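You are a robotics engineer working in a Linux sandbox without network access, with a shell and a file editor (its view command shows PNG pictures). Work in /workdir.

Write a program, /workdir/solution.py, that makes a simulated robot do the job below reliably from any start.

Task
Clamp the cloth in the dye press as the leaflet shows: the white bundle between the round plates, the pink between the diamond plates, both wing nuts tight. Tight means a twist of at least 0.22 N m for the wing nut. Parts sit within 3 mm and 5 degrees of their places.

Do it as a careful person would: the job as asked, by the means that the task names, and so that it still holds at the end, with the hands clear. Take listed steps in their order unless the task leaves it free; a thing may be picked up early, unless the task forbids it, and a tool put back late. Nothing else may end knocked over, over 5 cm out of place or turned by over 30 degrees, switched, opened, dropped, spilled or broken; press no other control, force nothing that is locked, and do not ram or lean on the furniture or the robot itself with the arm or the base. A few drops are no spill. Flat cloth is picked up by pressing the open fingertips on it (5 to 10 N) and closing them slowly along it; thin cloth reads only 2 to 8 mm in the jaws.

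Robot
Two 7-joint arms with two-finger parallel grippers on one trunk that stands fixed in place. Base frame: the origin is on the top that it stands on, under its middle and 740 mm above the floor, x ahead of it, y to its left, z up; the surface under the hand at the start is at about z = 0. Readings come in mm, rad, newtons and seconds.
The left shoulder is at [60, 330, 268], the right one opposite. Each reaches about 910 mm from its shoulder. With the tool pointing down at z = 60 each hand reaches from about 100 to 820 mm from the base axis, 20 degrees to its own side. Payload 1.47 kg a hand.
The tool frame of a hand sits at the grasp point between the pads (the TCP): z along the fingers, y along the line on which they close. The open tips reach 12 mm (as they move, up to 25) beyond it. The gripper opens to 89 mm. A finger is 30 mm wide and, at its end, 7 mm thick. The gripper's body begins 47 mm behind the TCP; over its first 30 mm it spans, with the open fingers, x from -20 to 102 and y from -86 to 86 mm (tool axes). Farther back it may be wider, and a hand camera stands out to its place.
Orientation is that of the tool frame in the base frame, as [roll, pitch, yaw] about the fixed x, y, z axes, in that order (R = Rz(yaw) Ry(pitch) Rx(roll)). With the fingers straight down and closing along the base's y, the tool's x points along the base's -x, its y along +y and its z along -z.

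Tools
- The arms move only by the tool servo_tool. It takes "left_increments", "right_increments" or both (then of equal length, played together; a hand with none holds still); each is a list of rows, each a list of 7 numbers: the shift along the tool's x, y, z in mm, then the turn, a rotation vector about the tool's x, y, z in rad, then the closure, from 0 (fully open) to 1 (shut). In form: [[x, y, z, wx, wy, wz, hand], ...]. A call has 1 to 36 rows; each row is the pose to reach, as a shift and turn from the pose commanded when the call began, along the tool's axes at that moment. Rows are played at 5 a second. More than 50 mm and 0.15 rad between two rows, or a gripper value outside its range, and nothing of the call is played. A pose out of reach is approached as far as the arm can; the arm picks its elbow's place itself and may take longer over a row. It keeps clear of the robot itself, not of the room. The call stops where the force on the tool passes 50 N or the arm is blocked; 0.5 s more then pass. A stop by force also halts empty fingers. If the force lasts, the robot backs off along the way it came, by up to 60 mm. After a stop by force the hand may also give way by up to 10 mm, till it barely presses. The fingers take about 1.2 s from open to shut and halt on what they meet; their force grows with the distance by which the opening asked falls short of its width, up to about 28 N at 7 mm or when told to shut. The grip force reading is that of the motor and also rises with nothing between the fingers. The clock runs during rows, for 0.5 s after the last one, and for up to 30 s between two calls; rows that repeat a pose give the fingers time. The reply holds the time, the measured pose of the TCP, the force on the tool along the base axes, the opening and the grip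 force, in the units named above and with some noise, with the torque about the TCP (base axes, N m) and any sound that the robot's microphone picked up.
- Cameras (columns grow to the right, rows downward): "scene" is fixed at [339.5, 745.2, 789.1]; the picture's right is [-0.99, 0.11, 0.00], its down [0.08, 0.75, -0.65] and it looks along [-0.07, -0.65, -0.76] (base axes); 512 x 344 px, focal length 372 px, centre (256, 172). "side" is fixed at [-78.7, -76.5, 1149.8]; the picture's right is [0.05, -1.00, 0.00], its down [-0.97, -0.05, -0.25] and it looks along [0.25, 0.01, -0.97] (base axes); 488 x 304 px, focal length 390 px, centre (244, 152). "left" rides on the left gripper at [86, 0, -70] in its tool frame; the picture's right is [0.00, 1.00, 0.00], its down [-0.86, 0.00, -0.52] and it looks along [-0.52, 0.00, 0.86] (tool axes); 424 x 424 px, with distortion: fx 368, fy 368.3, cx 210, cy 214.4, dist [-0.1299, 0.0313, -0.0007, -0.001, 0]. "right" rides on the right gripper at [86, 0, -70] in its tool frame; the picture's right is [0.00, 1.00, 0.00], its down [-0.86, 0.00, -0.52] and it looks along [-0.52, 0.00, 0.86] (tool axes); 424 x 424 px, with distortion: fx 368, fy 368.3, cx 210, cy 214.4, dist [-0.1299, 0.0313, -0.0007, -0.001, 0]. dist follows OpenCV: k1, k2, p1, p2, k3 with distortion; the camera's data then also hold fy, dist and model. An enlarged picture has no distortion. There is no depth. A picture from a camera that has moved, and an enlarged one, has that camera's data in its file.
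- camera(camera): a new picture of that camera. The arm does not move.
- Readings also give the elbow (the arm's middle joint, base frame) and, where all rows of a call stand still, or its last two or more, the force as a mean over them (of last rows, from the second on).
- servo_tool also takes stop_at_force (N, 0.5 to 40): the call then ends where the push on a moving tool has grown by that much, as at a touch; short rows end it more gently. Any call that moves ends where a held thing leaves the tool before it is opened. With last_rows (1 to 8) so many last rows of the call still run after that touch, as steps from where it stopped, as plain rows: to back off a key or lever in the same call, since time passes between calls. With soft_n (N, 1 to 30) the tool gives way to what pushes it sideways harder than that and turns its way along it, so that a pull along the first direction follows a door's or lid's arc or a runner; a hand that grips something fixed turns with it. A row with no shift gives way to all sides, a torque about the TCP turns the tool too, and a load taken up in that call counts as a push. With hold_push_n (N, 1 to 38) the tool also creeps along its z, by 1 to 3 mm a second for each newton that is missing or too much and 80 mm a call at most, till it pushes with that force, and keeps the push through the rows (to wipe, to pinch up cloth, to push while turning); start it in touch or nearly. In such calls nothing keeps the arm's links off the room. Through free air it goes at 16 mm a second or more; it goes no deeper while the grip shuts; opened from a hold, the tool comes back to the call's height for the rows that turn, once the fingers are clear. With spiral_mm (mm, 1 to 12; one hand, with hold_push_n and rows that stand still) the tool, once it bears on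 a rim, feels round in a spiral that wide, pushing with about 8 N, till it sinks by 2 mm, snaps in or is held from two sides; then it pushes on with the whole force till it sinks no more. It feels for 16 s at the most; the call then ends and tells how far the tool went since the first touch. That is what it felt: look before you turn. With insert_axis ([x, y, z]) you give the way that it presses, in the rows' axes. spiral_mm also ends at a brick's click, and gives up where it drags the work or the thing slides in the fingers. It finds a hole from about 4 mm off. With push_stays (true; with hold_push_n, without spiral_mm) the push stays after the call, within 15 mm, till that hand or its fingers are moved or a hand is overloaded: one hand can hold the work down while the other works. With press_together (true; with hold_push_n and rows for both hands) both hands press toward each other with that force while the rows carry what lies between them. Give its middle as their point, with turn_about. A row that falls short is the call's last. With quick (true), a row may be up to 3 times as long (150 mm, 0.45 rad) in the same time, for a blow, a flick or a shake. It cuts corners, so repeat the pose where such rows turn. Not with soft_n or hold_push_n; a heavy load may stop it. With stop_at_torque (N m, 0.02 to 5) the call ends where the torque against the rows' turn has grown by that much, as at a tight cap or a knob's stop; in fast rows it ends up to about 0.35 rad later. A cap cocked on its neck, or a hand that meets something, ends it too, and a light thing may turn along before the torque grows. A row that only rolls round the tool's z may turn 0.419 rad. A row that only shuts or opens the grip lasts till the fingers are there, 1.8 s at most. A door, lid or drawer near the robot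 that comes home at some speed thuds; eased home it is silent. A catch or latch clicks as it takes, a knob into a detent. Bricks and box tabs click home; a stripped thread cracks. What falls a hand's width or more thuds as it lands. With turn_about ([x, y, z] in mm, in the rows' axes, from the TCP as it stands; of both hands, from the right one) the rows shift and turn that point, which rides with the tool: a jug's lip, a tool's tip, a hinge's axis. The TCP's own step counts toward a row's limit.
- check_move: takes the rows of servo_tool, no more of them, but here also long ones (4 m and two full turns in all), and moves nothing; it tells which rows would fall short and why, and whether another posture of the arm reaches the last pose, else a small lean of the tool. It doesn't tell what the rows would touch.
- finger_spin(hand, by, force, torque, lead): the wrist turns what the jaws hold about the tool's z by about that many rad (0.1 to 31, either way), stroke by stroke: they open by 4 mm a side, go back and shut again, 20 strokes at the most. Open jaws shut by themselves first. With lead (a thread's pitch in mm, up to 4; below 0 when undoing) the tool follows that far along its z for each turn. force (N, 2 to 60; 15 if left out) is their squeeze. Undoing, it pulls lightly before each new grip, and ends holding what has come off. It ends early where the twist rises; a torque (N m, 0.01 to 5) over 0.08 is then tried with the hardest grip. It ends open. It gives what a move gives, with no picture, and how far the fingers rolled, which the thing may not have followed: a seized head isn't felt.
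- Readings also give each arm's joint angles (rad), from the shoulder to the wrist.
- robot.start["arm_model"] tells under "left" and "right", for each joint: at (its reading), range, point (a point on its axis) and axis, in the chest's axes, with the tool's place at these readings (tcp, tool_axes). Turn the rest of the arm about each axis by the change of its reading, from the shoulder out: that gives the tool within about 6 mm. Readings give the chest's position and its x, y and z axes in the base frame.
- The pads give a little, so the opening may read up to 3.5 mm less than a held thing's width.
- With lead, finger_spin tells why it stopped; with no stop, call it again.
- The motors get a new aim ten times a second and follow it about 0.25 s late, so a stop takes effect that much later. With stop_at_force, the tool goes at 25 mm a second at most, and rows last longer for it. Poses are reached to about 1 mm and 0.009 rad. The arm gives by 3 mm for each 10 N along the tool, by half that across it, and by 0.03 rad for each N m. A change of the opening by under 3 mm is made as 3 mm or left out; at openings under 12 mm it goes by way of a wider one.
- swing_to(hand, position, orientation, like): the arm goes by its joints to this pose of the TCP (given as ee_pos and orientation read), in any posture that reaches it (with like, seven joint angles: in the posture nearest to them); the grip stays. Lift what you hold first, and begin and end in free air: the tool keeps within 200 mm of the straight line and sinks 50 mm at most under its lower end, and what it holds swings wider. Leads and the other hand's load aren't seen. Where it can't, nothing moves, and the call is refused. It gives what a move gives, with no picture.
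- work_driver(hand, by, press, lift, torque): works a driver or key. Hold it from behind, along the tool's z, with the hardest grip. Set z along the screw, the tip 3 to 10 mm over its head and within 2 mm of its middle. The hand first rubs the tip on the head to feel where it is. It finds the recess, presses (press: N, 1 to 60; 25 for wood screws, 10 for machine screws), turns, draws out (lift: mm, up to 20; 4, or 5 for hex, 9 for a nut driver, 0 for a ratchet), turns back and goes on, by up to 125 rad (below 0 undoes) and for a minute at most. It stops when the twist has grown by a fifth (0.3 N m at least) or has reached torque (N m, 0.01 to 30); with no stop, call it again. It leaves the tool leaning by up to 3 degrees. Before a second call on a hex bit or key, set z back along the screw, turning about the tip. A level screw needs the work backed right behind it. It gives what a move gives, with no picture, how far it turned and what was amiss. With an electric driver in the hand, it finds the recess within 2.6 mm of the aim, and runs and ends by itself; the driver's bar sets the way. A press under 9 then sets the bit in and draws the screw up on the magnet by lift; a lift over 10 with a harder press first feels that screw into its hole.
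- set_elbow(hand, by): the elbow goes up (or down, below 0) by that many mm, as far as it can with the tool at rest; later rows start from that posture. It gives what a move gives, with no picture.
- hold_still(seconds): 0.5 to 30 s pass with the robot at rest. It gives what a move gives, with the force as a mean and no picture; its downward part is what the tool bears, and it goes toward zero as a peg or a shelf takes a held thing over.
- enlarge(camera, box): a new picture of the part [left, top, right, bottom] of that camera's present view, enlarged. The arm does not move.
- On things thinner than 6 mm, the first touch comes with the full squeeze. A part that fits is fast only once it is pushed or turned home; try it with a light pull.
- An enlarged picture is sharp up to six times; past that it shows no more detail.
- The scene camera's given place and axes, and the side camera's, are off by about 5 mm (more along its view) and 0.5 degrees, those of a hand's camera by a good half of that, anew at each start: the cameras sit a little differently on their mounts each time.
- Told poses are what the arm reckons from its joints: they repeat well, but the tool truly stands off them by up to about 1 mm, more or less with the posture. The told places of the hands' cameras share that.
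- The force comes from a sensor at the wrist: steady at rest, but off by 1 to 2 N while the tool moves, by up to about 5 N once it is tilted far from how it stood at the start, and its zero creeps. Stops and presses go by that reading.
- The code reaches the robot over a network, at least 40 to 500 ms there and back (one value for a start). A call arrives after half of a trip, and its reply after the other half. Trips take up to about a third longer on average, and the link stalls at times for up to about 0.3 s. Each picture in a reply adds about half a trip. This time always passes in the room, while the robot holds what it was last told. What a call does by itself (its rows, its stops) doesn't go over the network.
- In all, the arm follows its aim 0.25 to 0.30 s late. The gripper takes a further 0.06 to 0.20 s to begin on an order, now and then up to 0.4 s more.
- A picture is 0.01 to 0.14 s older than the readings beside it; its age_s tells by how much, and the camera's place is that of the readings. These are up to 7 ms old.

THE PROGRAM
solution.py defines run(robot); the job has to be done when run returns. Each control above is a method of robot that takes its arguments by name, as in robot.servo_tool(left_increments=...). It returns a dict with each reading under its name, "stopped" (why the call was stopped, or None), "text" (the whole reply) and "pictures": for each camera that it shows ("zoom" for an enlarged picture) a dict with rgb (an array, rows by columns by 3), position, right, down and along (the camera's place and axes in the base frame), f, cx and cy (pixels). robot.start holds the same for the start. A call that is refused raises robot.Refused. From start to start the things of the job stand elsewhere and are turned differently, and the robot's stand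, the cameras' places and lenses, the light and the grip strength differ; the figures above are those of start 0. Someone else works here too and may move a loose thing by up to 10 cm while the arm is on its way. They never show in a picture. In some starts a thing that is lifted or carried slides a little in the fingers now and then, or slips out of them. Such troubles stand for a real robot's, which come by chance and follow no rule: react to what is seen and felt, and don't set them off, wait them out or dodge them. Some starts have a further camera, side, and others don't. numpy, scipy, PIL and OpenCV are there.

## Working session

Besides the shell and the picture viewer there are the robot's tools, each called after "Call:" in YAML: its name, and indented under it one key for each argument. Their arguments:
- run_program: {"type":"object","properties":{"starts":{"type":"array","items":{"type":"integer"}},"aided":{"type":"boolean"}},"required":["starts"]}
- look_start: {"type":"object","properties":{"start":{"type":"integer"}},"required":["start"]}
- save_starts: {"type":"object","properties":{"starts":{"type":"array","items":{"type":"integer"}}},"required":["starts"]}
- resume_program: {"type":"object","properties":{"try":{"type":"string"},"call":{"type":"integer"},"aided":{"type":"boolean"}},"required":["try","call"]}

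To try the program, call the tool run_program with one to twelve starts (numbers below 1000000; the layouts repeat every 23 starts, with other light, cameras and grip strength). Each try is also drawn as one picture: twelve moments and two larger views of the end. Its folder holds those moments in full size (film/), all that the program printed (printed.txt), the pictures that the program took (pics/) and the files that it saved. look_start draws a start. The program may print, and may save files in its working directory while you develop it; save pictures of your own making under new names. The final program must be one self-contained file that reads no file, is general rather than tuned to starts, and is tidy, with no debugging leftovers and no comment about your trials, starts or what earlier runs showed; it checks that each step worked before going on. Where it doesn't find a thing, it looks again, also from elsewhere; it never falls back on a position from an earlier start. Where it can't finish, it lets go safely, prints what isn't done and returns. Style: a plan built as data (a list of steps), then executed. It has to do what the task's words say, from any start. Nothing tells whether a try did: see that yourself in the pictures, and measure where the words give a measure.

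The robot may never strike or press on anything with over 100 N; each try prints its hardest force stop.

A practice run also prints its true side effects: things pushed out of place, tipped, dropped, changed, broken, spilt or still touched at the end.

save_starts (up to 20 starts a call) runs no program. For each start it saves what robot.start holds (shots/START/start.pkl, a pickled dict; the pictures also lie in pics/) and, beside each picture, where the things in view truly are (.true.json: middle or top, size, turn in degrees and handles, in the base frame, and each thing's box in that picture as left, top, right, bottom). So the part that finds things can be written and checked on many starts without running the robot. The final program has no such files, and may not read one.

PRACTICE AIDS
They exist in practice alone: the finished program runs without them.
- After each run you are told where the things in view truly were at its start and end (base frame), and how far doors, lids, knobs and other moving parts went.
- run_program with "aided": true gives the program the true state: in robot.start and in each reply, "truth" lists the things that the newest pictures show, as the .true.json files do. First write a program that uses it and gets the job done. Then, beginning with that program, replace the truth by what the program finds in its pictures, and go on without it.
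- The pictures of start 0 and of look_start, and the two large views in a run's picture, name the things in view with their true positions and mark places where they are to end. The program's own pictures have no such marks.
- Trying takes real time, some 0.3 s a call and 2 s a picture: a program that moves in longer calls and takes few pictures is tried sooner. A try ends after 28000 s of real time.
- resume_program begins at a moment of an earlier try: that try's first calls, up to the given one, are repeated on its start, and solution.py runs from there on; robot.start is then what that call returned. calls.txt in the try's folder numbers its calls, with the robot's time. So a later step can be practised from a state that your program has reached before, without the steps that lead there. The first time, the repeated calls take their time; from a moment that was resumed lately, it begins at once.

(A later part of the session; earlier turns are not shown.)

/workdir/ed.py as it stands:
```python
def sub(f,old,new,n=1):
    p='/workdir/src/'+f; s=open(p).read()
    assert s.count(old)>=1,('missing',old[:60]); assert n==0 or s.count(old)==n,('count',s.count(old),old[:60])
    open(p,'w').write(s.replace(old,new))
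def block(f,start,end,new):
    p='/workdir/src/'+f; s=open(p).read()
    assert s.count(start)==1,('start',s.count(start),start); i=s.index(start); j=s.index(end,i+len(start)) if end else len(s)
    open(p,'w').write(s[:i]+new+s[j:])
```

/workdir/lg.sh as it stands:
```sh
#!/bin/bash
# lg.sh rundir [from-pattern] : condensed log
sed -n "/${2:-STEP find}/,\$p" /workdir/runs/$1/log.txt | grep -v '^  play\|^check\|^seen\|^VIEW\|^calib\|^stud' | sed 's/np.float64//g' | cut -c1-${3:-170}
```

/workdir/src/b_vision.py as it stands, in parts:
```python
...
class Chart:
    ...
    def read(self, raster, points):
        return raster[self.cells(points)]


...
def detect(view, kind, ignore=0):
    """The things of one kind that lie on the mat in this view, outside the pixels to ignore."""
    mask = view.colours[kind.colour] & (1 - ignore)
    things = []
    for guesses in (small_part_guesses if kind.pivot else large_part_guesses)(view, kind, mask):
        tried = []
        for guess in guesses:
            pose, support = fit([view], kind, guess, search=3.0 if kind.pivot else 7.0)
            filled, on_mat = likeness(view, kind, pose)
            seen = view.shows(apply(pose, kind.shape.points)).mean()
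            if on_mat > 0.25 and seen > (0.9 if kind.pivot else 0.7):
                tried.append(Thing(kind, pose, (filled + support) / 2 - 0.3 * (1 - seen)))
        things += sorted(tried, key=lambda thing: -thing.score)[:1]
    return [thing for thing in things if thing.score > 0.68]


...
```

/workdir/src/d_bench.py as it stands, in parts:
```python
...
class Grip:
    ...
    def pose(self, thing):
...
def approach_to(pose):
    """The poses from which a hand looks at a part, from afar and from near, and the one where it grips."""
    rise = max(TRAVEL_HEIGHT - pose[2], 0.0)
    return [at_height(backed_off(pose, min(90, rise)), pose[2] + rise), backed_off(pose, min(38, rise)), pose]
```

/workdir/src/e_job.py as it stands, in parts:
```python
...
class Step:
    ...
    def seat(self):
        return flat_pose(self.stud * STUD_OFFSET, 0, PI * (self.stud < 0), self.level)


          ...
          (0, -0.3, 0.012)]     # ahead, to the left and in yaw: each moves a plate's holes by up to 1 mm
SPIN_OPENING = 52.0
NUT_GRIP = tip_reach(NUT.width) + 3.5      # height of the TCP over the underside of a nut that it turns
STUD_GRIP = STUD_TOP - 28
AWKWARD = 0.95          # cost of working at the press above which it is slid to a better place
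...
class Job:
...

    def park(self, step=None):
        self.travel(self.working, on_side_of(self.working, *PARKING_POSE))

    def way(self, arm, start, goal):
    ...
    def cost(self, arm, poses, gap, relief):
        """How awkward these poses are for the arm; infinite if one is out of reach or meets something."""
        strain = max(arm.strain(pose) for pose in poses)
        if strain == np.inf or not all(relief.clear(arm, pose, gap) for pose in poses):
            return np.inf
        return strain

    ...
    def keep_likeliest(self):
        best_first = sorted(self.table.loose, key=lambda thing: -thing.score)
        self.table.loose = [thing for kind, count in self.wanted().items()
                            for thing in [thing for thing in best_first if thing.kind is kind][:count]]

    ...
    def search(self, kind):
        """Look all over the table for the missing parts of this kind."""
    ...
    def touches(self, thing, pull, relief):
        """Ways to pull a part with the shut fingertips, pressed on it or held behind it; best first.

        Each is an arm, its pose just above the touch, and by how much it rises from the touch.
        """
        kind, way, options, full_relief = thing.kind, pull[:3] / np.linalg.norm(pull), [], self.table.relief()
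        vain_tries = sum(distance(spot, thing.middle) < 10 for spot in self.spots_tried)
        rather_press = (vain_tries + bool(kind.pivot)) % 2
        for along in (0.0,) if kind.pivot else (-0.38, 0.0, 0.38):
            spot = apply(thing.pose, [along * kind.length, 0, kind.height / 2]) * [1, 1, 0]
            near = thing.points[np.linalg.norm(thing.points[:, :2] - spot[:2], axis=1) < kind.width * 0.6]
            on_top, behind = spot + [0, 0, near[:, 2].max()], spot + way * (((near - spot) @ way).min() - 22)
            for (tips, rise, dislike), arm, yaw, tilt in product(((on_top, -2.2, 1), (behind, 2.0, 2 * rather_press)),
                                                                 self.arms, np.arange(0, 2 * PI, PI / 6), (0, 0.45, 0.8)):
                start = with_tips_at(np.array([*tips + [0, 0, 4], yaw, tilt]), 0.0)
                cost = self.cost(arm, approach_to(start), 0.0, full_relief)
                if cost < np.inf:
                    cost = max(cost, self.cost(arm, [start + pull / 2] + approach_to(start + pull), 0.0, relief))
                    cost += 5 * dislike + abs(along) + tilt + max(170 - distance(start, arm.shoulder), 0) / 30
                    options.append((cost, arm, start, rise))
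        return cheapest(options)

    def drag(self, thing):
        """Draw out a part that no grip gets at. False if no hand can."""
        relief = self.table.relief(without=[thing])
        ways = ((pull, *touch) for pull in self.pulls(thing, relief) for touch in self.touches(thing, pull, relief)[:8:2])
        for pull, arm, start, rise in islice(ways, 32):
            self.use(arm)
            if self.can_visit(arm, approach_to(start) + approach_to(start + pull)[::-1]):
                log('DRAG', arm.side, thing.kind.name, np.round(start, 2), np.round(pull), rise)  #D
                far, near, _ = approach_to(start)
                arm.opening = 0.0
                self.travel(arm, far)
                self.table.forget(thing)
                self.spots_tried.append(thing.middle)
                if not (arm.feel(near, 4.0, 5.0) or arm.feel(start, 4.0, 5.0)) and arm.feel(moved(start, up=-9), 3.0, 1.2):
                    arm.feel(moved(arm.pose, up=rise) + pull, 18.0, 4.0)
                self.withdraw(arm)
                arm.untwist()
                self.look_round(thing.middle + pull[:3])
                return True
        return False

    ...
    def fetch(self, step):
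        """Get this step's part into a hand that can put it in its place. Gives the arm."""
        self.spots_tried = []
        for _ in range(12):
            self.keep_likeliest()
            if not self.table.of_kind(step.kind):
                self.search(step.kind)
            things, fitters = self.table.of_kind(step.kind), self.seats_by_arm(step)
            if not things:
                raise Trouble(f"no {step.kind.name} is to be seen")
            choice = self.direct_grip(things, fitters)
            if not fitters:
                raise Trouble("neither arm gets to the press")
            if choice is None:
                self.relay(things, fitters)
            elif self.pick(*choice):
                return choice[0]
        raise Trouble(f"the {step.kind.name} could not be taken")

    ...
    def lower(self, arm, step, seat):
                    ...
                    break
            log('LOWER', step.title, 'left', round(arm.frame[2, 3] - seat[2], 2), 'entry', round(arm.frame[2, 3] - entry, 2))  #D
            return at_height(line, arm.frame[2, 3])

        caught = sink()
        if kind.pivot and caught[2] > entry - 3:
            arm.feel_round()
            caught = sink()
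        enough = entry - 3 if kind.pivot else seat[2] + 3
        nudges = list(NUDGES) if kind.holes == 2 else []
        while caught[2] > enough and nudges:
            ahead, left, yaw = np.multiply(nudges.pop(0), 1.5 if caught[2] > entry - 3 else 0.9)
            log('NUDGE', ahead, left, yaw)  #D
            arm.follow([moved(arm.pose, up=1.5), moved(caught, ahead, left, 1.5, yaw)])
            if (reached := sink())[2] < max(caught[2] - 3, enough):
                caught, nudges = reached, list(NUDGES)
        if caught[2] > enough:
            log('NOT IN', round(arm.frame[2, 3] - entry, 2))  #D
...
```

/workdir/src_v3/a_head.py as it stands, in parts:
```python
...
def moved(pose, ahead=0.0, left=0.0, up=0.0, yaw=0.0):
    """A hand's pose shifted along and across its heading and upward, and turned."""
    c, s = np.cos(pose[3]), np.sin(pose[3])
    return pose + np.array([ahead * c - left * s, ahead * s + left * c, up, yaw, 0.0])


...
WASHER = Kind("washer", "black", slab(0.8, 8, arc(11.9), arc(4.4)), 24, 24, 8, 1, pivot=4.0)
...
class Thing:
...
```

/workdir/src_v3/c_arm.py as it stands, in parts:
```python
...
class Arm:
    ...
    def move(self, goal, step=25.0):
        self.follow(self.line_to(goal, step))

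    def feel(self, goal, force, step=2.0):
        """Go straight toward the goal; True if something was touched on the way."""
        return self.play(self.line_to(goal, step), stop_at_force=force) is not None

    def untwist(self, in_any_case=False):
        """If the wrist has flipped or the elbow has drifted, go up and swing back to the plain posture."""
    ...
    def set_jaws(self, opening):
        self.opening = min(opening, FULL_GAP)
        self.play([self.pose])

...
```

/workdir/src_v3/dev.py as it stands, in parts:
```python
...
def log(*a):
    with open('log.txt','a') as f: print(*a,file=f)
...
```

```bash
cd /workdir; cp -r src src_v4
for d in runs/032_*; do echo "$d nudges $(grep -c NUDGE $d/log.txt) notin $(grep -c 'NOT IN' $d/log.txt) spiral $(grep -c SPIRAL $d/log.txt) straighten $(grep -c STRAIGHTEN $d/log.txt) drag $(grep -c DRAG $d/log.txt) unconf $(grep -c UNCONF $d/log.txt) torque $(grep -B400 'STEP tighten the second' $d/log.txt | grep TORQUE | tail -2 | awk '{print $4}' | xargs) / $(grep TORQUE $d/log.txt | tail -2 | awk '{print $4}' | xargs)"; done; ls runs/032_start76 | grep -v "^v\|^d[0-9]\|^state\|^hunt"
```

```text
runs/032_start76 nudges 0 notin 0 spiral 1 straighten 0 drag 0 unconf 0 torque 0.35 0.49 / 0.28 0.35
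runs/032_start77 nudges 0 notin 0 spiral 1 straighten 0 drag 1 unconf 0 torque 0.32 0.52 / 0.28 0.53
runs/032_start78 nudges 9 notin 1 spiral 0 straighten 2 drag 0 unconf 0 torque 0.42 0.44 / 0.46 0.54
runs/032_start79 nudges 4 notin 0 spiral 1 straighten 1 drag 0 unconf 0 torque 0.22 0.52 / 0.38 0.69
runs/032_start80 nudges 0 notin 0 spiral 0 straighten 1 drag 0 unconf 0 torque 0.4 0.42 / 0.46 0.54
runs/032_start81 nudges 0 notin 0 spiral 0 straighten 0 drag 0 unconf 0 torque 0.28 0.64 / 0.49 0.54
runs/032_start82 nudges 1 notin 0 spiral 0 straighten 1 drag 3 unconf 0 torque 0.33 0.64 / 0.28 0.57
runs/032_start83 nudges 0 notin 0 spiral 1 straighten 0 drag 0 unconf 0 torque 0.42 0.62 / 0.28 0.54
runs/032_start84 nudges 0 notin 0 spiral 1 straighten 0 drag 0 unconf 0 torque 0.47 0.67 / 0.4 0.44
runs/032_start85 nudges 0 notin 2 spiral 0 straighten 1 drag 0 unconf 0 torque 0.47 0.63 / 0.28 0.6
runs/032_start86 nudges 0 notin 0 spiral 1 straighten 0 drag 1 unconf 0 torque 0.43 0.62 / 0.43 0.58
runs/032_start87 nudges 2 notin 0 spiral 0 straighten 1 drag 0 unconf 0 torque 0.47 0.59 / 0.36 0.59
calls.txt
film
film.png
log.txt
pics
printed.txt
relief.png
solution.py
table.pkl
```

```bash
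cd /workdir; ./lg.sh 032_start79 "STEP first round" 150 | grep -v "^recog\|^review" | sed '/STEP see that the white/,$d' | head -90; echo; ./lg.sh 032_start85 "STEP clamp bar" 150 | grep -v "^recog\|^review" | sed '/STEP see that the pink/,$d'
```

```text
STEP first round plate 0 306.3 87 01:43:53
PICK left round plate [265.  10.   4.] Grip(yaw=(-4.40809420258717), tilt=0.0, ahead=-4.0, by=1, rise=0.0, tip_back=0.0)
gripped 52.1 51.7 25.9 [-0.7 -0.7  0.6]
TROUBLE the round plate slipped out of the fingers
STEP first round plate 1 322.9 89 01:44:09
PRESS left 212.13 -145.71 5.78 135.68
INPLACE first round plate [0. 0. 0.] 0.0 0.0
  hunt round plate [267.    4.7   4.5] [ 0.  0. 91.] 0.9 True
  hunt round plate [267.    4.7   4.5] [ 0.  0. 91.] 0.9 True
  hunt round plate [267.    4.7   4.5] [ 0.  0. 91.] 0.9 True
  hunt round plate [267.    4.7   4.5] [ 0.  0. 91.] 0.9 True
STEP first round plate 0 347.8 100 01:44:41
PICK left round plate [267.   5.   4.] Grip(yaw=(-4.689748075394313), tilt=0.0, ahead=-4.0, by=1, rise=0.0, tip_back=0.0)
gripped 52.1 51.7 25.4 [0.4 0.  1. ]
INHAND round plate [-4.25  0.18 24.52] change [-0.34  0.17  0.62] [ 0.    -0.007 -0.001] 0.79 [0.72 0.46]
LOWER first round plate left 70.65 entry -36.35
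NUDGE 0.9 0.0 0.0
LOWER first round plate left 71.35 entry -35.65
NUDGE -0.9 0.0 0.0
LOWER first round plate left 71.15 entry -35.85
NUDGE 0.0 0.45 0.00675
LOWER first round plate left 71.05 entry -35.95
NUDGE 0.0 -0.45 -0.00675
LOWER first round plate left -0.85 entry -107.85
PRESS left 212.47 -145.61 5.87 135.92
INPLACE first round plate [0.23 1.36 0.  ] -0.2 1.78
STEP white bundle 0 412.4 103 01:45:50
PICK right white bundle [207. 205.   9.] Grip(yaw=(3.5359304125815134), tilt=0.0, ahead=-4.0, by=1, rise=0.0, tip_back=0.0)
gripped 54.0 53.4 27.9 [-0.1  0.  -0.5]
TROUBLE the white bundle slipped out of the fingers
STEP white bundle 1 437.7 104 01:46:14
PRESS right 211.67 -145.36 5.76 136.48
INPLACE white bundle [ 4.9  -6.54  0.  ] -0.1 0.94
  hunt white bundle [207.7 205.3   9. ] [ 0.  0. 23.] 0.98 True
  hunt white bundle [207.7 205.3   9. ] [ 0.  0. 23.] 0.98 True
  hunt white bundle [207.7 205.3   9. ] [ 0.  0. 23.] 0.98 True
  hunt white bundle [207.7 205.3   9. ] [ 0.  0. 23.] 0.98 True
STEP white bundle 0 464.6 113 01:46:46
PICK right white bundle [208. 205.   9.] Grip(yaw=(0.40172857662821304), tilt=0.0, ahead=-4.0, by=1, rise=0.0, tip_back=0.0)
TROUBLE no place to look from
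STEP white bundle 1 478.4 115 01:47:15
UNTWIST right [-1.342 -0.377  2.58   1.791  0.227  1.037 -2.391]
UNTWISTED [ 0.    -0.681 -0.002  2.192 -0.002  1.628 -0.002] None
PRESS right 212.22 -145.56 5.7 136.39
INPLACE white bundle [ 4.81 -3.46  0.  ] -9.8 0.63
  hunt white bundle [262.3 134.1   9. ] [ 0.  0. 37.] 0.97 True
  hunt white bundle [262.3 134.    9. ] [ 0.  0. 37.] 0.97 True
  hunt white bundle [262.2 134.1   9. ] [ 0.  0. 37.] 0.97 True
  hunt white bundle [262.3 134.1   9. ] [ 0.  0. 37.] 0.97 True
STEP white bundle 0 514.1 124 01:47:52
PICK left white bundle [262. 134.   9.] Grip(yaw=(3.790108024535708), tilt=0.0, ahead=-4.0, by=1, rise=0.0, tip_back=0.0)
gripped 54.0 53.4 25.5 [ 0.4 -0.6  0.3]
INHAND white bundle [-5.9   0.23 26.25] change [-2.13  0.18 -0.24] [-0.     0.01  -0.001] 0.98 [0.4  0.23]
LOWER white bundle left 0.39 entry -7.61
PRESS left 212.59 -145.39 5.55 136.02
INPLACE white bundle [0.05 0.98 0.  ] -0.2 1.98
STEP centre the white bundle 0 563.5 126 01:48:34
PRESS left 212.47 -145.52 5.61 136.16
INPLACE white bundle [0.21 1.1  0.  ] -0.1 1.97
STEP second round plate 0 566.0 127 01:48:36
PICK left round plate [145.  13.   4.] Grip(yaw=(-4.305030348621226), tilt=0.0, ahead=(-52.0), by=1, rise=0.0, tip_back=0.0)
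gripped 24.0 24.0 25.8 [ 0.  -0.1  1.2]
SETDOWN [180.   -52.    26.53   1.57   0.  ]
PICK left round plate [181.  -0.   4.] Grip(yaw=(1.570681420292173), tilt=0.0, ahead=-4.0, by=1, rise=0.0, tip_back=0.0)
gripped 52.1 51.7 26.3 [-0.2 -0.6  0.7]
INHAND round plate [-3.85  0.18 24.71] change [0.17 0.18 0.7 ] [-0.    -0.002  0.001] 0.85 [0.71 0.46]
LOWER second round plate left -0.61 entry -80.61
PRESS left 211.82 -145.87 5.65 136.01
INPLACE second round plate [0.23 0.39 0.  ] -0.2 1.54
STEP first diamond plate 0 628.0 131 01:49:37
PICK right diamond plate [ 284. -401.    4.] Grip(yaw=(1.4864436068971987), tilt=0.0, ahead=-4.0, by=1, rise=0.0, tip_back=0.0)
TROUBLE the fingers met something above the diamond plate
STEP first diamond plate 1 647.0 131 01:49:51
UNTWIST right [-2.131  1.656  2.196  2.759 -1.009  1.869  2.334]
UNTWISTED [-0.005 -0.679  0.003  2.189 -0.002  1.63  -0.005] None
PRESS right 212.62 -145.37 5.6 136.19
INPLACE first diamond plate [0. 0. 0.] 0.0 0.0
  hunt diamond plate [ 284.  -400.5    4.5] [ 0.  0. 85.] 0.95 True
  hunt diamond plate [ 283.9 -400.3    4.5] [ 0.  0. 85.] 0.95 True
  hunt diamond plate [ 283.9 -400.3    4.5] [ 0.  0. 85.] 0.95 True
  hunt diamond plate [ 284.  -400.5    4.5] [ 0.  0. 85.] 0.95 True
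STEP first diamond plate 0 683.5 136 01:50:20
PICK right diamond plate [ 284. -400.    4.] Grip(yaw=(1.491891256129537), tilt=0.0, ahead=-4.0, by=1, rise=0.0, tip_back=0.0)
gripped 54.0 53.7 24.6 [-0.3 -0.5  0.5]
INHAND diamond plate [-3.31 -0.37 23.34] change [ 0.03 -0.37  0.14] [-0.    -0.008  0.001] 0.78 [0.88 0.51]
LOWER first diamond plate left -0.06 entry -71.06
PRESS right 212.25 -145.69 5.73 136.38
INPLACE first diamond plate [-0.21 -0.11  0.  ] 0.2 1.86

STEP clamp bar 0 623.9 48 01:48:52
PICK right clamp bar [ 413. -114.    6.] Grip(yaw=(4.395354744537496), tilt=0.0, ahead=-4.0, by=1, rise=0.0, tip_back=0.0)
gripped 32.0 32.0 26.0 [-0.1 -0.5  1.1]
INHAND clamp bar [-3.56  0.11 33.82] change [0.04 0.08 8.82] [-0.     0.026 -0.003] 0.93 [0.96 0.54]
TROUBLE the clamp bar has nearly slid out of the fingers
STEP clamp bar 1 649.5 49 01:49:14
SETDOWN [ 342.95 -118.28   36.1     3.67    0.  ]
TROUBLE the clamp bar slipped out of the fingers
STEP clamp bar 2 656.7 49 01:49:21
UNTWIST right [ 1.077 -0.344 -0.424  2.539 -0.169  0.927  0.248]
UNTWISTED [ 0.002 -0.677 -0.003  2.187  0.     1.634 -0.002] None
PRESS right 170.29 -13.67 119.14 136.15
INPLACE clamp bar [-1.26 -0.07  0.  ] -0.1 0.16
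  hunt clamp bar [ 344.7 -114.5    6. ] [ 0.  0. 10.] 0.89 True
  hunt clamp bar [ 344.6 -114.3    6. ] [ 0.  0. 10.] 0.89 True
  hunt clamp bar [ 344.6 -114.3    6. ] [ 0.  0. 10.] 0.89 True
  hunt clamp bar [ 344.7 -114.5    6. ] [ 0.  0. 10.] 0.89 True
STEP clamp bar 0 695.9 56 01:49:55
PICK right clamp bar [ 345. -115.    6.] Grip(yaw=(3.3239259760462847), tilt=0.0, ahead=-4.0, by=1, rise=0.0, tip_back=0.0)
gripped 32.0 32.0 25.9 [ 0.  -0.6  0.7]
INHAND clamp bar [-4.39  0.08 29.92] change [-0.47  0.08  3.32] [-0.     0.009 -0.002] 0.91 [0.94 0.51]
LOWER clamp bar left -1.08 entry -36.08
PRESS right 170.63 -13.28 119.02 135.27
INPLACE clamp bar [-0.56 -0.08  0.  ] -0.2 1.87
```

```bash
cd /workdir; sed -n '/STEP white bundle 1 478/,/STEP first diamond plate 1/p' runs/032_start79/log.txt | grep "play r\|STEP\|UNTW\|TROUB" | cut -c1-330; echo; grep -B8 "no place to look" runs/032_start79/log.txt | cut -c1-250; python3 - <<'E'
import glob,re,numpy as np
for f in sorted(glob.glob('/workdir/runs/032_*/log.txt')):
    q=np.array([[float(x) for x in re.search(r' q \[([^\]]*)\]',l).group(1).split()] for l in open(f) if l.startswith('  play')])
    print(f[-16:-8],len(q),'q3>1.5:',(abs(q[:,0])>1.5).sum(),'>2:',(abs(q[:,0])>2).sum(),'max',abs(q).max(0), open(f).read().count('UNTWISTED'))
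E
```

```text
STEP white bundle 1 478.4 115 01:47:15
  play r 480.9 1 [204.38 203.52  64.26   6.68  -0.  ] err [-0.4 -0.5 -0.6] F [ 0.  -0.2 -0.2] M [0.02 0.   0.  ] gap 65.9 q [ 2.7  0.3  0.8 -2.4]   
  play r 482.6 5 [204.38 203.52 168.     6.68  -0.  ] err [ 0.1 -0.6  0.6] F [-0.4 -0.5 -0.2] M [ 0.06 -0.05  0.  ] gap 65.9 q [ 2.6  0.2  1.  -2.4]   
UNTWIST right [-1.342 -0.377  2.58   1.791  0.227  1.037 -2.391]
  play r 485.0 9 [204.38 203.52 330.     6.68   0.  ] err [-0.6 -0.7 -0.8] F [ 0.  -0.2 -0.1] M [ 0.01  0.01 -0.01] gap 65.9 q [ 2.6  0.2  1.5 -2.3]   
UNTWISTED [ 0.    -0.681 -0.002  2.192 -0.002  1.628 -0.002] None
  play r 492.0 8 [ 201.67 -145.36  200.      3.14    0.  ] err [-0.1  1.8  1.3] F [-0.1  0.  -0.4] M [ 0.   -0.02 -0.01] gap 65.9 q [0.5 0.5 1.3 0.5]   
  play r 497.6 12 [238.97 137.79 250.     2.06   0.  ] err [-0.4 -0.9 -0.9] F [ 0.2  0.1 -0.4] M [-0.03  0.02 -0.01] gap 65.9 q [1.6 0.6 1.3 1.8]   
  play r 502.2 12 [277.63 210.35 250.     3.24   0.  ] err [-0.8 -1.  -1.6] F [ 0.2 -0.2 -0.3] M [ 0.02  0.02 -0.01] gap 65.9 q [2.  0.5 1.4 0.8]   
  play r 507.5 15 [260.48 241.2  250.     4.81   0.  ] err [ 0.3 -0.1 -0.6] F [ 0.  -0.1 -0.4] M [0.01 0.   0.  ] gap 65.9 q [ 2.4  0.4  1.4 -0.7]   
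  play r 513.1 15 [141.3   86.19 250.     6.38   0.  ] err [0.2 0.1 0.7] F [ 0.1 -0.2 -0.2] M [ 0.02  0.01 -0.01] gap 65.9 q [ 2.5 -0.1  1.2 -1.8]   
STEP white bundle 0 514.1 124 01:47:52
  play r 527.9 28 [ 200.   -680.    330.      3.14    0.  ] err [2.7 1.4 1.2] F [ 0.  -0.1 -0.4] M [ 0.01  0.   -0.01] gap 65.9 q [ 2.2 -0.8  1.8 -0.4]   
STEP centre the white bundle 0 563.5 126 01:48:34
STEP second round plate 0 566.0 127 01:48:36
STEP first diamond plate 0 628.0 131 01:49:37
  play r 638.4 15 [ 283.3  -404.52  168.      1.49   -0.  ] err [-0.2 -0.3  0. ] F [-0.5 -0.1 -0.2] M [ 0.01 -0.08 -0.01] gap 65.9 q [ 2.4 -0.7  1.3  1.9]   
  play r 641.9 4 [ 283.81 -404.07   61.71    1.49   -0.  ] err [-0.5 -0.7 -0. ] F [-0.6  0.  -0.1] M [ 0.   -0.09  0.  ] gap 65.9 q [ 1.8 -1.3  1.5  2.2]   
  play r 644.5 1 [ 283.92 -404.36   49.71    1.49   -0.  ] err [-0.3 -0.6 -0.2] F [-0.2  0.  -0.4] M [ 0.   -0.04 -0.01] gap 65.9 q [ 1.7 -1.5  1.8  2.3]   
  play r 645.5 6 [ 283.92 -404.36   23.71    1.49   -0.  ] err [-0.5 -0.5 21.6] F [-0.1 -0.2  0. ] M [ 0.01 -0.01  0.  ] gap 65.9 q [ 1.7 -1.5  1.8  2.3] {'stop_at_force': 5.0}  right hand out of reach, approached as far as the arm can: row 2 (row 2: the arm would meet the robot's body; short by 4.0 mm and 0.0 rad)
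TROUBLE the fingers met something above the diamond plate
STEP first diamond plate 1 647.0 131 01:49:51

check right [271.02 178.86 250.     1.67   0.  ] right hand would fall short: row 3, 4, 5, 6, 7, 8, 9, 10, 11, 12, 13, 14, 15, 16, 17, 18, 19, 20, 21 (row 3: the arm would meet the other arm; short b
check right [277.2  117.57 290.     1.67   0.  ] right hand would fall short: row 3, 4, 5, 6, 7, 8, 9, 10, 11, 12, 13, 14, 15, 16, 17, 18, 19, 20, 21 (row 3: the arm would meet the other arm; short b
check right [262.05 104.67 330.     2.06   0.  ] right hand would fall short: row 4, 5, 6, 7, 8, 9, 10, 11, 12, 13, 14, 15, 16, 17, 18, 19, 20 (row 4: the arm would meet the other arm; short by 10.0 
check right [237.43 150.47 330.     2.06   0.  ] right hand would fall short: row 4, 5, 6, 7, 8, 9, 10, 11, 12, 13, 14, 15, 16, 17, 18, 19, 20 (row 4: the arm would meet the other arm; short by 10.0 
check right [155.8  125.43 250.     1.67   0.  ] right hand would fall short: row 3, 4, 5, 6, 7, 8, 9, 10, 11, 12, 13, 14, 15, 16, 17, 18, 19, 20, 21 (row 3: the arm would meet the other arm; short b
check right [199.73  93.87 290.     2.06   0.  ] right hand would fall short: row 4, 5, 6, 7, 8, 9, 10, 11, 12, 13, 14, 15, 16, 17, 18, 19, 20 (row 4: the arm would meet the other arm; short by 8.0 m
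check right [283.27 191.91 290.     2.06   0.  ] right hand would fall short: row 4, 5, 6, 7, 8, 9, 10, 11, 12, 13, 14, 15, 16, 17, 18, 19, 20 (row 4: the arm would meet the other arm; short by 9.0 m
check right [322.25 169.16 290.     1.67   0.  ] right hand would fall short: row 3, 4, 5, 6, 7, 8, 9, 10, 11, 12, 13, 14, 15, 16, 17, 18, 19, 20, 21 (row 3: the arm would meet the other arm; short b
TROUBLE no place to look from
_start76 467 q3>1.5: 0 >2: 0 max [1.2 0.9 1.9 3.1] 0
_start77 426 q3>1.5: 9 >2: 0 max [2.  0.7 1.8 2.8] 1
_start78 522 q3>1.5: 6 >2: 6 max [2.2 1.  1.9 2.8] 0
_start79 555 q3>1.5: 50 >2: 24 max [2.7 1.5 2.  2.6] 2
_start80 410 q3>1.5: 0 >2: 0 max [1.2 1.  2.1 2.5] 0
_start81 411 q3>1.5: 2 >2: 0 max [1.6 1.1 2.1 2.7] 0
_start82 493 q3>1.5: 13 >2: 0 max [2.  1.4 2.  2.9] 0
_start83 460 q3>1.5: 16 >2: 1 max [2.2 0.9 1.9 2.6] 0
_start84 456 q3>1.5: 6 >2: 0 max [1.9 0.8 1.8 2.8] 0
_start85 528 q3>1.5: 14 >2: 7 max [2.2 1.1 1.7 2.8] 1
_start86 470 q3>1.5: 10 >2: 6 max [2.4 1.1 1.9 3. ] 0
_start87 468 q3>1.5: 20 >2: 5 max [2.2 1.1 2.  2.6] 0
```

```bash
cd /workdir; cat > tmp/e1.py <<'E'
from ed import *
sub('e_job.py','''    def park(self, step=None):
''','''    def park(self, step=None):
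        self.working.untwist()
''')
sub('e_job.py','''        for _ in range(12):
            self.keep_likeliest()
''','''        for _ in range(12):
            self.working.untwist()
            self.keep_likeliest()
''')
E
grep -q "self.working.untwist" src/e_job.py || PYTHONPATH=. python3 tmp/e1.py; grep -n "untwist" src/e_job.py
./lg.sh 032_start78 STEP 150 | grep -B22 -A8 "NOT IN" | grep -v "^recog\|^review\|hunt\|NUDGE"; echo; ./lg.sh 032_start85 STEP 150 | grep -B6 -A3 "NOT IN"| grep -v "^recog\|^review\|hunt"; echo; ./lg.sh 032_start82 "STEP first washer" 150 | sed '/STEP put on the first/,$d' | grep -v "^review" | uniq
```

```text
93:        self.working.untwist()
488:                    return arm.untwist()
544:                arm.untwist()
659:            self.working.untwist()
902:        arm.untwist(in_any_case=len(self.mishaps) > 1)
SETDOWN [ 302.41 -141.24   28.24    2.62    0.45]
PICK right diamond plate [ 300. -140.    4.] Grip(yaw=(-3.6667472371963736), tilt=0.0, ahead=-4.0, by=1, rise=0.0, tip_back=0.0)
gripped 54.0 53.7 23.2 [0.7 0.2 0.4]
INHAND diamond plate [-4.1   0.67 24.07] change [0.2  0.66 0.04] [-0.    -0.009  0.001] 0.86 [0.91 0.56]
LOWER second diamond plate left 8.91 entry -35.09
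LOWER second diamond plate left 8.91 entry -35.09
LOWER second diamond plate left 9.01 entry -34.99
LOWER second diamond plate left 8.91 entry -35.09
LOWER second diamond plate left 8.81 entry -35.19
LOWER second diamond plate left 8.91 entry -35.09
LOWER second diamond plate left 8.91 entry -35.09
LOWER second diamond plate left 8.71 entry -35.29
LOWER second diamond plate left 8.71 entry -35.29
NOT IN -35.29
PRESS right 153.9 -10.07 113.98 135.9
INHAND diamond plate [-4.36  0.66 24.79] change [-0.22  0.05  0.72] [-0.    -0.003  0.066] 0.85 [0.9  0.54]
LOWER second diamond plate left -0.02 entry -44.02
PRESS right 154.13 -9.35 114.0 135.75
INPLACE second diamond plate [0.25 1.02 0.  ] 0.0 1.78
STEP clamp bar 0 611.6 63 01:48:47
PICK right clamp bar [405.   4.   6.] Grip(yaw=(-1.319393918686231), tilt=0.0, ahead=-4.0, by=1, rise=0.0, tip_back=0.0)

SETDOWN [248.07  66.01  28.4    2.09  -0.25]
PICK left white bundle [241.  79.   9.] Grip(yaw=(-4.193097259350527), tilt=0.0, ahead=-4.0, by=1, rise=0.0, tip_back=0.0)
gripped 54.1 53.4 27.9 [0.2 0.1 0.7]
INHAND white bundle [-2.97  0.25 25.92] change [ 0.53  0.28 -0.78] [ 0.    -0.012  0.   ] 0.93 [0.73 0.62]
LOWER white bundle left 6.54 entry -1.46
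NOT IN -1.46
PRESS left 170.31 -13.34 119.34 136.12
INHAND white bundle [-1.99  0.44 28.71] change [0.98 0.2  2.79] [-0.     0.051  0.005] 0.95 [0.89 0.76]
LOWER white bundle left 1.79 entry -6.21
--
SETDOWN [ 300.5  -140.87   30.12    5.24    0.62]
PICK right pink bundle [ 300. -140.    9.] Grip(yaw=(-1.046566377466383), tilt=0.0, ahead=-4.0, by=1, rise=0.0, tip_back=0.0)
gripped 54.1 53.4 27.4 [0.  0.1 0.8]
INHAND pink bundle [-3.6  -0.02 25.88] change [ 0.35 -0.03 -0.51] [0.    0.002 0.003] 1.0 [0.99 0.7 ]
LOWER pink bundle left 5.32 entry -2.68
NOT IN -2.68
PRESS right 170.57 -13.45 119.23 135.85
INHAND pink bundle [-2.9  -0.12 28.79] change [ 0.7  -0.1   2.91] [ 0.     0.04  -0.005] 1.0 [0.99 0.67]
LOWER pink bundle left 1.55 entry -6.45

STEP first washer 0 583.7 64 01:48:38
PICK right washer [ 52. 129.   4.] Grip(yaw=(5.890486225480862), tilt=0.0, ahead=0.0, by=1, rise=0.0, tip_back=0.0)
recognise washer [ 51.19 129.72   0.  ] [ 0.08 -0.02  0.  ] -28.4 0.6 0.79
gripped 24.0 23.7 27.6 [-0.9 -0.3 -0.2]
INHAND washer [-1.07  0.09 26.89] change [ 0.    0.08 -0.01] [-0.    -0.     0.184] 0.81 [0.91 1.  ]
LOWER first washer left -0.49 entry -23.49
PRESS right 172.83 35.79 99.77 135.77
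WASHER 0.53 0.07 0.55
STEP second washer 0 623.0 65 01:49:17
DRAG right washer [85.93 79.66 40.63  2.62  0.45] [-74.  43.   0.   0.   0.] -2.2
  hunt washer [114.  154.5   4.2] [ 1.  0. 99.] 0.69 True
  hunt washer [114.  154.6   4.2] [-0.  1. 17.] 0.69 True
  hunt washer [114.  154.6   4.2] [ 0.  1. 17.] 0.69 True
  hunt washer [114.  154.5   4.2] [ 1.  0. 99.] 0.69 True
DRAG left washer [107.38 154.55  40.05   3.14   0.8 ] [-74. -42.   0.   0.   0.] -2.2
  hunt washer [ 41.5 113.9   4. ] [ 1. -1. 49.] 0.78 True
  hunt washer [ 41.5 113.9   4. ] [0. 0. 3.] 0.78 True
  hunt washer [ 41.5 113.9   4. ] [ 1. -1. 49.] 0.78 True
PICK right washer [ 41. 114.   4.] Grip(yaw=(5.497787143782138), tilt=0.0, ahead=0.0, by=1, rise=0.0, tip_back=0.0)
recognise washer [ 42.03 114.38   0.  ] [ 0.11 -0.14  0.  ] -4.6 0.63 0.81
gripped 24.0 23.7 27.4 [-1.1 -0.3 -0.5]
INHAND washer [ 0.11  0.1  26.35] change [0.   0.08 0.26] [ 0.    -0.    -0.067] 0.88 [0.91 0.99]
LOWER second washer left -0.95 entry -23.95
PRESS right 172.16 36.26 99.66 135.4
WASHER 0.57 0.02 0.65
```

```bash
cd /workdir; for r in 032_start82 032_start86 032_start77 027_start59 026_start40; do echo $r; grep -A8 "^DRAG" runs/$r/log.txt | grep "DRAG\|force': 3.0\|force': 1[48]" | cut -c1-200 | sed 's/gap.*{/{/'; done; for r in 032_start86 032_start77 027_start59 026_start40; do echo $r;  ./lg.sh $r DRAG | grep "DRAG\|hunt" | awk '/DRAG/{print;n=0;next} {if(++n==4)print}'; done
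```

```text
032_start82
DRAG left round plate [128.28 229.4   32.05  -0.     0.8 ] [ 74. -43.   0.   0.   0.] 2.0
  play l 240.1 8 [128.28 229.4   23.05   0.     0.8 ] err [0.2 0.3 4.7] F [ 1.2 -2.  -0.1] M [ 0.19  0.15 -0.19] {'stop_at_force': 3.0} stopped in row 5 (left hand): th
  play l 245.1 22 [202.11 187.2   29.8    0.     0.8 ] err [-0.2 -0.7  0. ] F [ 0.8 -1.9 -0.5] M [ 0.19  0.14 -0.2 ] {'stop_at_force': 18.0}  
DRAG right washer [85.93 79.66 40.63  2.62  0.45] [-74.  43.   0.   0.   0.] -2.2
  play r 638.8 8 [85.93 79.66 31.63  2.62  0.45] err [-0.  -0.7  4. ] F [-1.  -0.1 -0.3] M [-0.02 -0.14  0.05] {'stop_at_force': 3.0} stopped in row 7 (right hand): the
  play r 643.8 22 [ 12.29 121.5   33.4    2.62   0.45] err [0.1 0.7 2.2] F [ 0.3 -1.1  4.9] M [-0.01 -0.25  0.04] {'stop_at_force': 18.0}  
DRAG left washer [107.38 154.55  40.05   3.14   0.8 ] [-74. -42.   0.   0.   0.] -2.2
  play l 697.6 8 [107.38 154.55  31.05   3.14   0.8 ] err [ 0.3 -0.3  4.5] F [-0.6  1.3  1.2] M [-0.16  0.   -0.18] {'stop_at_force': 3.0} stopped in row 6 (left hand):
  play l 702.6 22 [ 34.09 111.7   33.4    3.14   0.8 ] err [0.1 0.3 2. ] F [2.1 2.1 8.5] M [-0.15 -0.1  -0.17] {'stop_at_force': 18.0}  
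032_start86
DRAG left washer [ 21.34 214.03  55.79  -0.52   0.8 ] [ -0. -85.   0.   0.   0.] -2.2
  play l 556.8 8 [ 21.34 214.03  46.79  -0.52   0.8 ] err [ 0.8 -0.2  0.4] F [-0.1  0.   0. ] M [ 0.   -0.02  0.  ] {'stop_at_force': 3.0}  
032_start77
DRAG left round plate [167.87 227.01  41.05  -0.     0.8 ] [ 74. -43.   0.   0.   0.] -2.2
  play l 230.6 8 [167.87 227.01  32.05   0.     0.8 ] err [-1.   0.3  4.7] F [-0.5 -0.5 -0.5] M [ 0.02 -0.01 -0.04] {'stop_at_force': 3.0} stopped in row 6 (left hand):
  play l 235.7 22 [240.51 184.8   34.6    0.     0.8 ] err [-1.2  0.8  2.1] F [-2.9  1.2  7.6] M [ 0.09  0.09 -0.06] {'stop_at_force': 18.0}  
027_start59
DRAG left round plate [167.97 221.58  41.05   0.52   0.8 ] [ 74. -43.   0.   0.   0.]
  play l 240.3 8 [167.97 221.58  32.05   0.52   0.8 ] err [0.6 0.7 4.5] F [ 0.1 -0.1 -0.1] M [ 0.03  0.01 -0.04] {'stop_at_force': 3.0} stopped in row 6 (left hand): th
DRAG right washer [87.25 79.61 40.63  2.62  0.45] [-74.  43.   0.   0.   0.]
  play r 943.7 8 [87.25 79.61 31.63  2.62  0.45] err [-0.1 -0.1  4.3] F [-0.3  0.3  0.2] M [-0.04 -0.05  0.03] {'stop_at_force': 3.0} stopped in row 7 (right hand): the
026_start40
032_start86
DRAG left washer [ 21.34 214.03  55.79  -0.52   0.8 ] [ -0. -85.   0.   0.   0.] -2.2
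  hunt washer [ 16.5 223.4   4. ] [ 0.  0. -2.] 0.71 True
032_start77
DRAG left round plate [167.87 227.01  41.05  -0.     0.8 ] [ 74. -43.   0.   0.   0.] -2.2
  hunt round plate [229.2 248.9   4.5] [ 0.  0. 89.] 0.92 True
027_start59
DRAG left round plate [167.97 221.58  41.05   0.52   0.8 ] [ 74. -43.   0.   0.   0.]
  hunt round plate [161.  262.    4.5] [ 0.  0. 95.] 0.87 True
DRAG right washer [87.25 79.61 40.63  2.62  0.45] [-74.  43.   0.   0.   0.]
  hunt washer [100.1 251.6   4. ] [  0.   0. -69.] 0.69 True
026_start40
```

```bash
cd /workdir; grep -A22 "^DRAG right washer" runs/032_start82/log.txt | cut -c1-330 | grep -v "^check\|^seen"; grep -A16 "^DRAG right washer" runs/027_start59/log.txt | cut -c1-330 | grep -v "^check\|^seen"; cat tmp/m2.py;  ./lg.sh 032_start86 "STEP first washer" | sed '/STEP put on the first/,$d' | uniq
```

```text
DRAG right washer [85.93 79.66 40.63  2.62  0.45] [-74.  43.   0.   0.   0.] -2.2
  play r 630.0 22 [ 52.03  99.23 168.     2.62   0.45] err [ 0.1  0.3 -0.2] F [-1.4  0.3  0.1] M [-0.05 -0.18  0.03] gap 0.0 q [-0.2 -0.3  1.3  2.4]   
  play r 634.6 20 [71.61 87.92 74.84  2.62  0.45] err [ 0.2 -0.7 -0.8] F [-1.2 -0.2 -0.6] M [ 0.   -0.19  0.06] gap 0.0 q [-0.2 -0.4  1.   2.5] {'stop_at_force': 4.0}  
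  play r 636.8 8 [85.93 79.66 40.63  2.62  0.45] err [ 0.3 -0.3 -0.7] F [-1.2  0.  -0.7] M [-0.03 -0.2   0.05] gap 0.0 q [-0.2 -0.4  0.9  2.5] {'stop_at_force': 4.0}  
  play r 638.8 8 [85.93 79.66 31.63  2.62  0.45] err [-0.  -0.7  4. ] F [-1.  -0.1 -0.3] M [-0.02 -0.14  0.05] gap 0.0 q [-0.2 -0.4  0.9  2.5] {'stop_at_force': 3.0} stopped in row 7 (right hand): the force on the tool changed by as much as was asked; the  
  play r 643.8 22 [ 12.29 121.5   33.4    2.62   0.45] err [0.1 0.7 2.2] F [ 0.3 -1.1  4.9] M [-0.01 -0.25  0.04] gap 0.0 q [ 0.1 -0.4  1.   2.6] {'stop_at_force': 18.0}  
  play r 645.6 6 [-21.76 141.15 168.     2.62   0.45] err [-0.4 -0.5  0.9] F [-1.  -0.6 -0.9] M [ 0.03 -0.17  0.06] gap 0.0 q [ 0.2 -0.4  1.4  2.6]   
  play r 647.8 6 [ 99.63  93.32 250.     2.13   0.  ] err [ 0.4 -1.6  0.8] F [-1.1 -0.4 -0.5] M [ 0.03 -0.16  0.  ] gap 52.4 q [0.  0.  1.1 2.5]   heard: thud
VIEW 61 right 648.9
  play r 652.4 12 [  3.47 122.83 250.     3.31   0.  ] err [-0.7 -0.1  1. ] F [-1.  -0.1 -0.4] M [ 0.   -0.14  0.  ] gap 52.4 q [0.2 0.  1.2 1.5]   
VIEW 62 right 653.5
  play r 658.2 15 [-103.09  128.84  370.      4.88    0.  ] err [-0.  -0.5  0.6] F [-1.2 -0.1 -0.7] M [ 0.01 -0.17  0.  ] gap 52.4 q [ 0.3 -0.   1.5  0.2]   
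VIEW 63 right 659.2
  play r 664.4 20 [-22.55 118.35 250.     6.45   0.  ] err [ 0.6 -0.8  0.4] F [-1.2 -0.5 -0.6] M [ 0.07 -0.18  0.  ] gap 52.4 q [ 0.3  0.   1.2 -1.6]   
DRAG right washer [87.25 79.61 40.63  2.62  0.45] [-74.  43.   0.   0.   0.]
  play r 934.7 22 [ 53.35  99.19 168.     2.62   0.45] err [ 0.3 -0.3  0.1] F [-0.2  0.8  0.1] M [-0.11 -0.04  0.  ] gap 0.0 q [-0.  -0.3  1.3  2.4]   
  play r 939.4 20 [72.94 87.88 74.84  2.62  0.45] err [ 0.3 -0.5  0.4] F [-0.3  0.3 -0.2] M [-0.05 -0.06  0.03] gap 0.0 q [-0.1 -0.4  1.   2.5] {'stop_at_force': 4.0}  
  play r 941.7 8 [87.25 79.61 40.63  2.62  0.45] err [-0.3 -0.2  0.2] F [-0.3  0.3  0. ] M [-0.06 -0.05  0.03] gap 0.0 q [-0.1 -0.4  0.9  2.5] {'stop_at_force': 4.0}  
  play r 943.7 8 [87.25 79.61 31.63  2.62  0.45] err [-0.1 -0.1  4.3] F [-0.3  0.3  0.2] M [-0.04 -0.05  0.03] gap 0.0 q [-0.1 -0.4  0.9  2.5] {'stop_at_force': 3.0} stopped in row 7 (right hand): the force on the tool changed by as much as was asked; the  
  play r 948.8 22 [ 13.59 122.    34.7    2.62   0.45] err [-0.1  0.4  1.3] F [ 0.6 -0.1  2.7] M [-0.01 -0.02  0.03] gap 0.0 q [ 0.1 -0.4  1.   2.6] {'stop_at_force': 20.0}  
  play r 950.7 6 [-19.97 141.36 168.     2.62   0.45] err [-0.4 -0.4  0.1] F [ 0.1  0.4 -0.5] M [-0.08 -0.02 -0.01] gap 0.0 q [ 0.2 -0.4  1.4  2.6]   
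  play r 952.7 4 [ 37.2  105.15 250.     2.53   0.  ] err [-0.4 -1.   0. ] F [0.1 0.4 0. ] M [-0.07  0.01  0.01] gap 52.3 q [0.1 0.  1.1 2.2]   heard: thud
VIEW 95 right 953.9
  play r 956.9 9 [  4.8  122.78 250.     3.31   0.  ] err [-1.  -0.3  0.3] F [-0.1  0.1  0.4] M [-0.04 -0.02  0.  ] gap 52.3 q [0.1 0.  1.2 1.5]   
VIEW 96 right 958.0
from off import *
import sys
ims=[]
for a in sys.argv[3:]:
    r,s,n=map(int,a.split(','))
    im=cv2.resize(raw((r,s),n)['pic']['rgb'][...,::-1],(424,424)); cv2.putText(im,a,(5,15),0,0.5,(0,255,255)); ims.append(im)
c=int(sys.argv[2])
while len(ims)%c: ims.append(0*ims[0])
cv2.imwrite('/workdir/my/'+sys.argv[1],np.vstack([np.hstack(ims[i:i+c]) for i in range(0,len(ims),c)]))
STEP first washer 0 492.6 53 01:46:40
PICK left washer [437. 163.   4.] Grip(yaw=(1.9634954084936207), tilt=0.0, ahead=0.0, by=1, rise=0.0, tip_back=0.0)
recognise washer [436.64 163.17   0.  ] [-0.57  0.05  0.  ] 15.3 0.72 0.89
gripped 23.2 23.7 27.8 [-0.1 -0.2  0.7]
INHAND washer [ 1.02  0.16 25.  ] change [ 0.    0.18 -0.4 ] [-0.    -0.     0.055] 0.91 [0.92 0.14]
LOWER first washer left -0.2 entry -23.2
PRESS left 169.69 -6.47 91.37 136.75
WASHER 0.64 0.02 0.39
STEP second washer 0 535.0 56 01:47:30
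PICK left washer [ 16. 224.   4.] Grip(yaw=(1.5707963267948966), tilt=-0.45, ahead=(0.0), by=1, rise=0.0, tip_back=0.0)
DRAG left washer [ 21.34 214.03  55.79  -0.52   0.8 ] [ -0. -85.   0.   0.   0.] -2.2
  hunt washer [ 15.8 223.4   4.9] [   0.   -8. -113.] 0.72 False
  hunt washer [ 16.5 223.4   4. ] [ 0.  0. -2.] 0.71 True
PICK left washer [ 17. 223.   4.] Grip(yaw=(1.5707963267948966), tilt=-0.45, ahead=(0.0), by=1, rise=0.0, tip_back=0.0)
recognise washer [ 15.69 223.96   0.  ] [-0.08  0.3   0.  ] 24.6 0.87 0.95
gripped 23.5 23.7 27.7 [-0.1 -0.4  0.4]
SETDOWN [379.27 181.28  30.79   2.09  -0.45]
PICK left washer [380. 179.   4.] Grip(yaw=(2.748893571891069), tilt=0.0, ahead=0.0, by=1, rise=0.0, tip_back=0.0)
recognise washer [380.23 178.57   0.  ] [-0.11 -0.15  0.  ] 6.0 0.74 0.9
gripped 24.1 23.7 27.3 [-0.2 -0.4  0.4]
INHAND washer [ 0.35  0.18 25.91] change [-0.    0.16  0.01] [-0.    -0.     0.161] 0.92 [0.94 1.  ]
LOWER second washer left 22.09 entry -0.91
SPIRAL None 
LOWER second washer left -1.31 entry -24.31
PRESS left 169.52 -6.24 91.3 136.65
WASHER 0.65 0.04 0.53
```

```bash
cd /workdir; cat > tmp/e1.py <<'E'
from ed import *
sub('e_job.py','''                    arm.feel(moved(arm.pose, up=rise) + pull, 18.0, 4.0)
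''','''                    arm.feel(moved(arm.pose, up=rise) + pull, 18.0, 4.0)
                    arm.move(moved(arm.pose, up=7))
                    arm.set_jaws(SHEDDING_OPENING)
''')
sub('e_job.py','''cost = max(cost, self.cost(arm, [start + pull / 2] + approach_to(start + pull), 0.0, relief))
''','''cost = max(cost, self.cost(arm, [start + pull / 2], 0.0, relief),
                               self.cost(arm, approach_to(start + pull), SHEDDING_OPENING, relief))
''')
sub('e_job.py','''SPIN_OPENING = 52.0
''','''SPIN_OPENING = 52.0
SHEDDING_OPENING = 30.0     # frees a washer that clings to the shut fingertips
''')
sub('e_job.py','''        enough = entry - 3 if kind.pivot else seat[2] + 3
''','''        enough = entry - 3 if kind.pivot else seat[2] + (3 if kind.holes else 8)
''')
sub('b_vision.py','''                tried.append(Thing(kind, pose, (filled + support) / 2 - 0.3 * (1 - seen)))
''','''                unlikely = kind is WASHER and pose[2, 2] < 0.7
                tried.append(Thing(kind, pose, (filled + support) / 2 - 0.3 * (1 - seen) - 0.07 * unlikely))
''')
E
grep -q SHEDDING src/e_job.py || PYTHONPATH=. python3 tmp/e1.py; python3 build.py dev; OMP_NUM_THREADS=1 ./o.sh dry | grep "FAIL\|DRAG\|NOSEAT\|Error" | head;  python3 build.py resume 032_start82 623.0
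```

```text
2281 lines 116897 bytes
['486 621.9 s servo_tool', '487 623.0 s hold_still', '488 623.0 s enlarge', '489 623.7 s check_move', '490 623.8 s check_move']
2283 lines 859295 bytes
```

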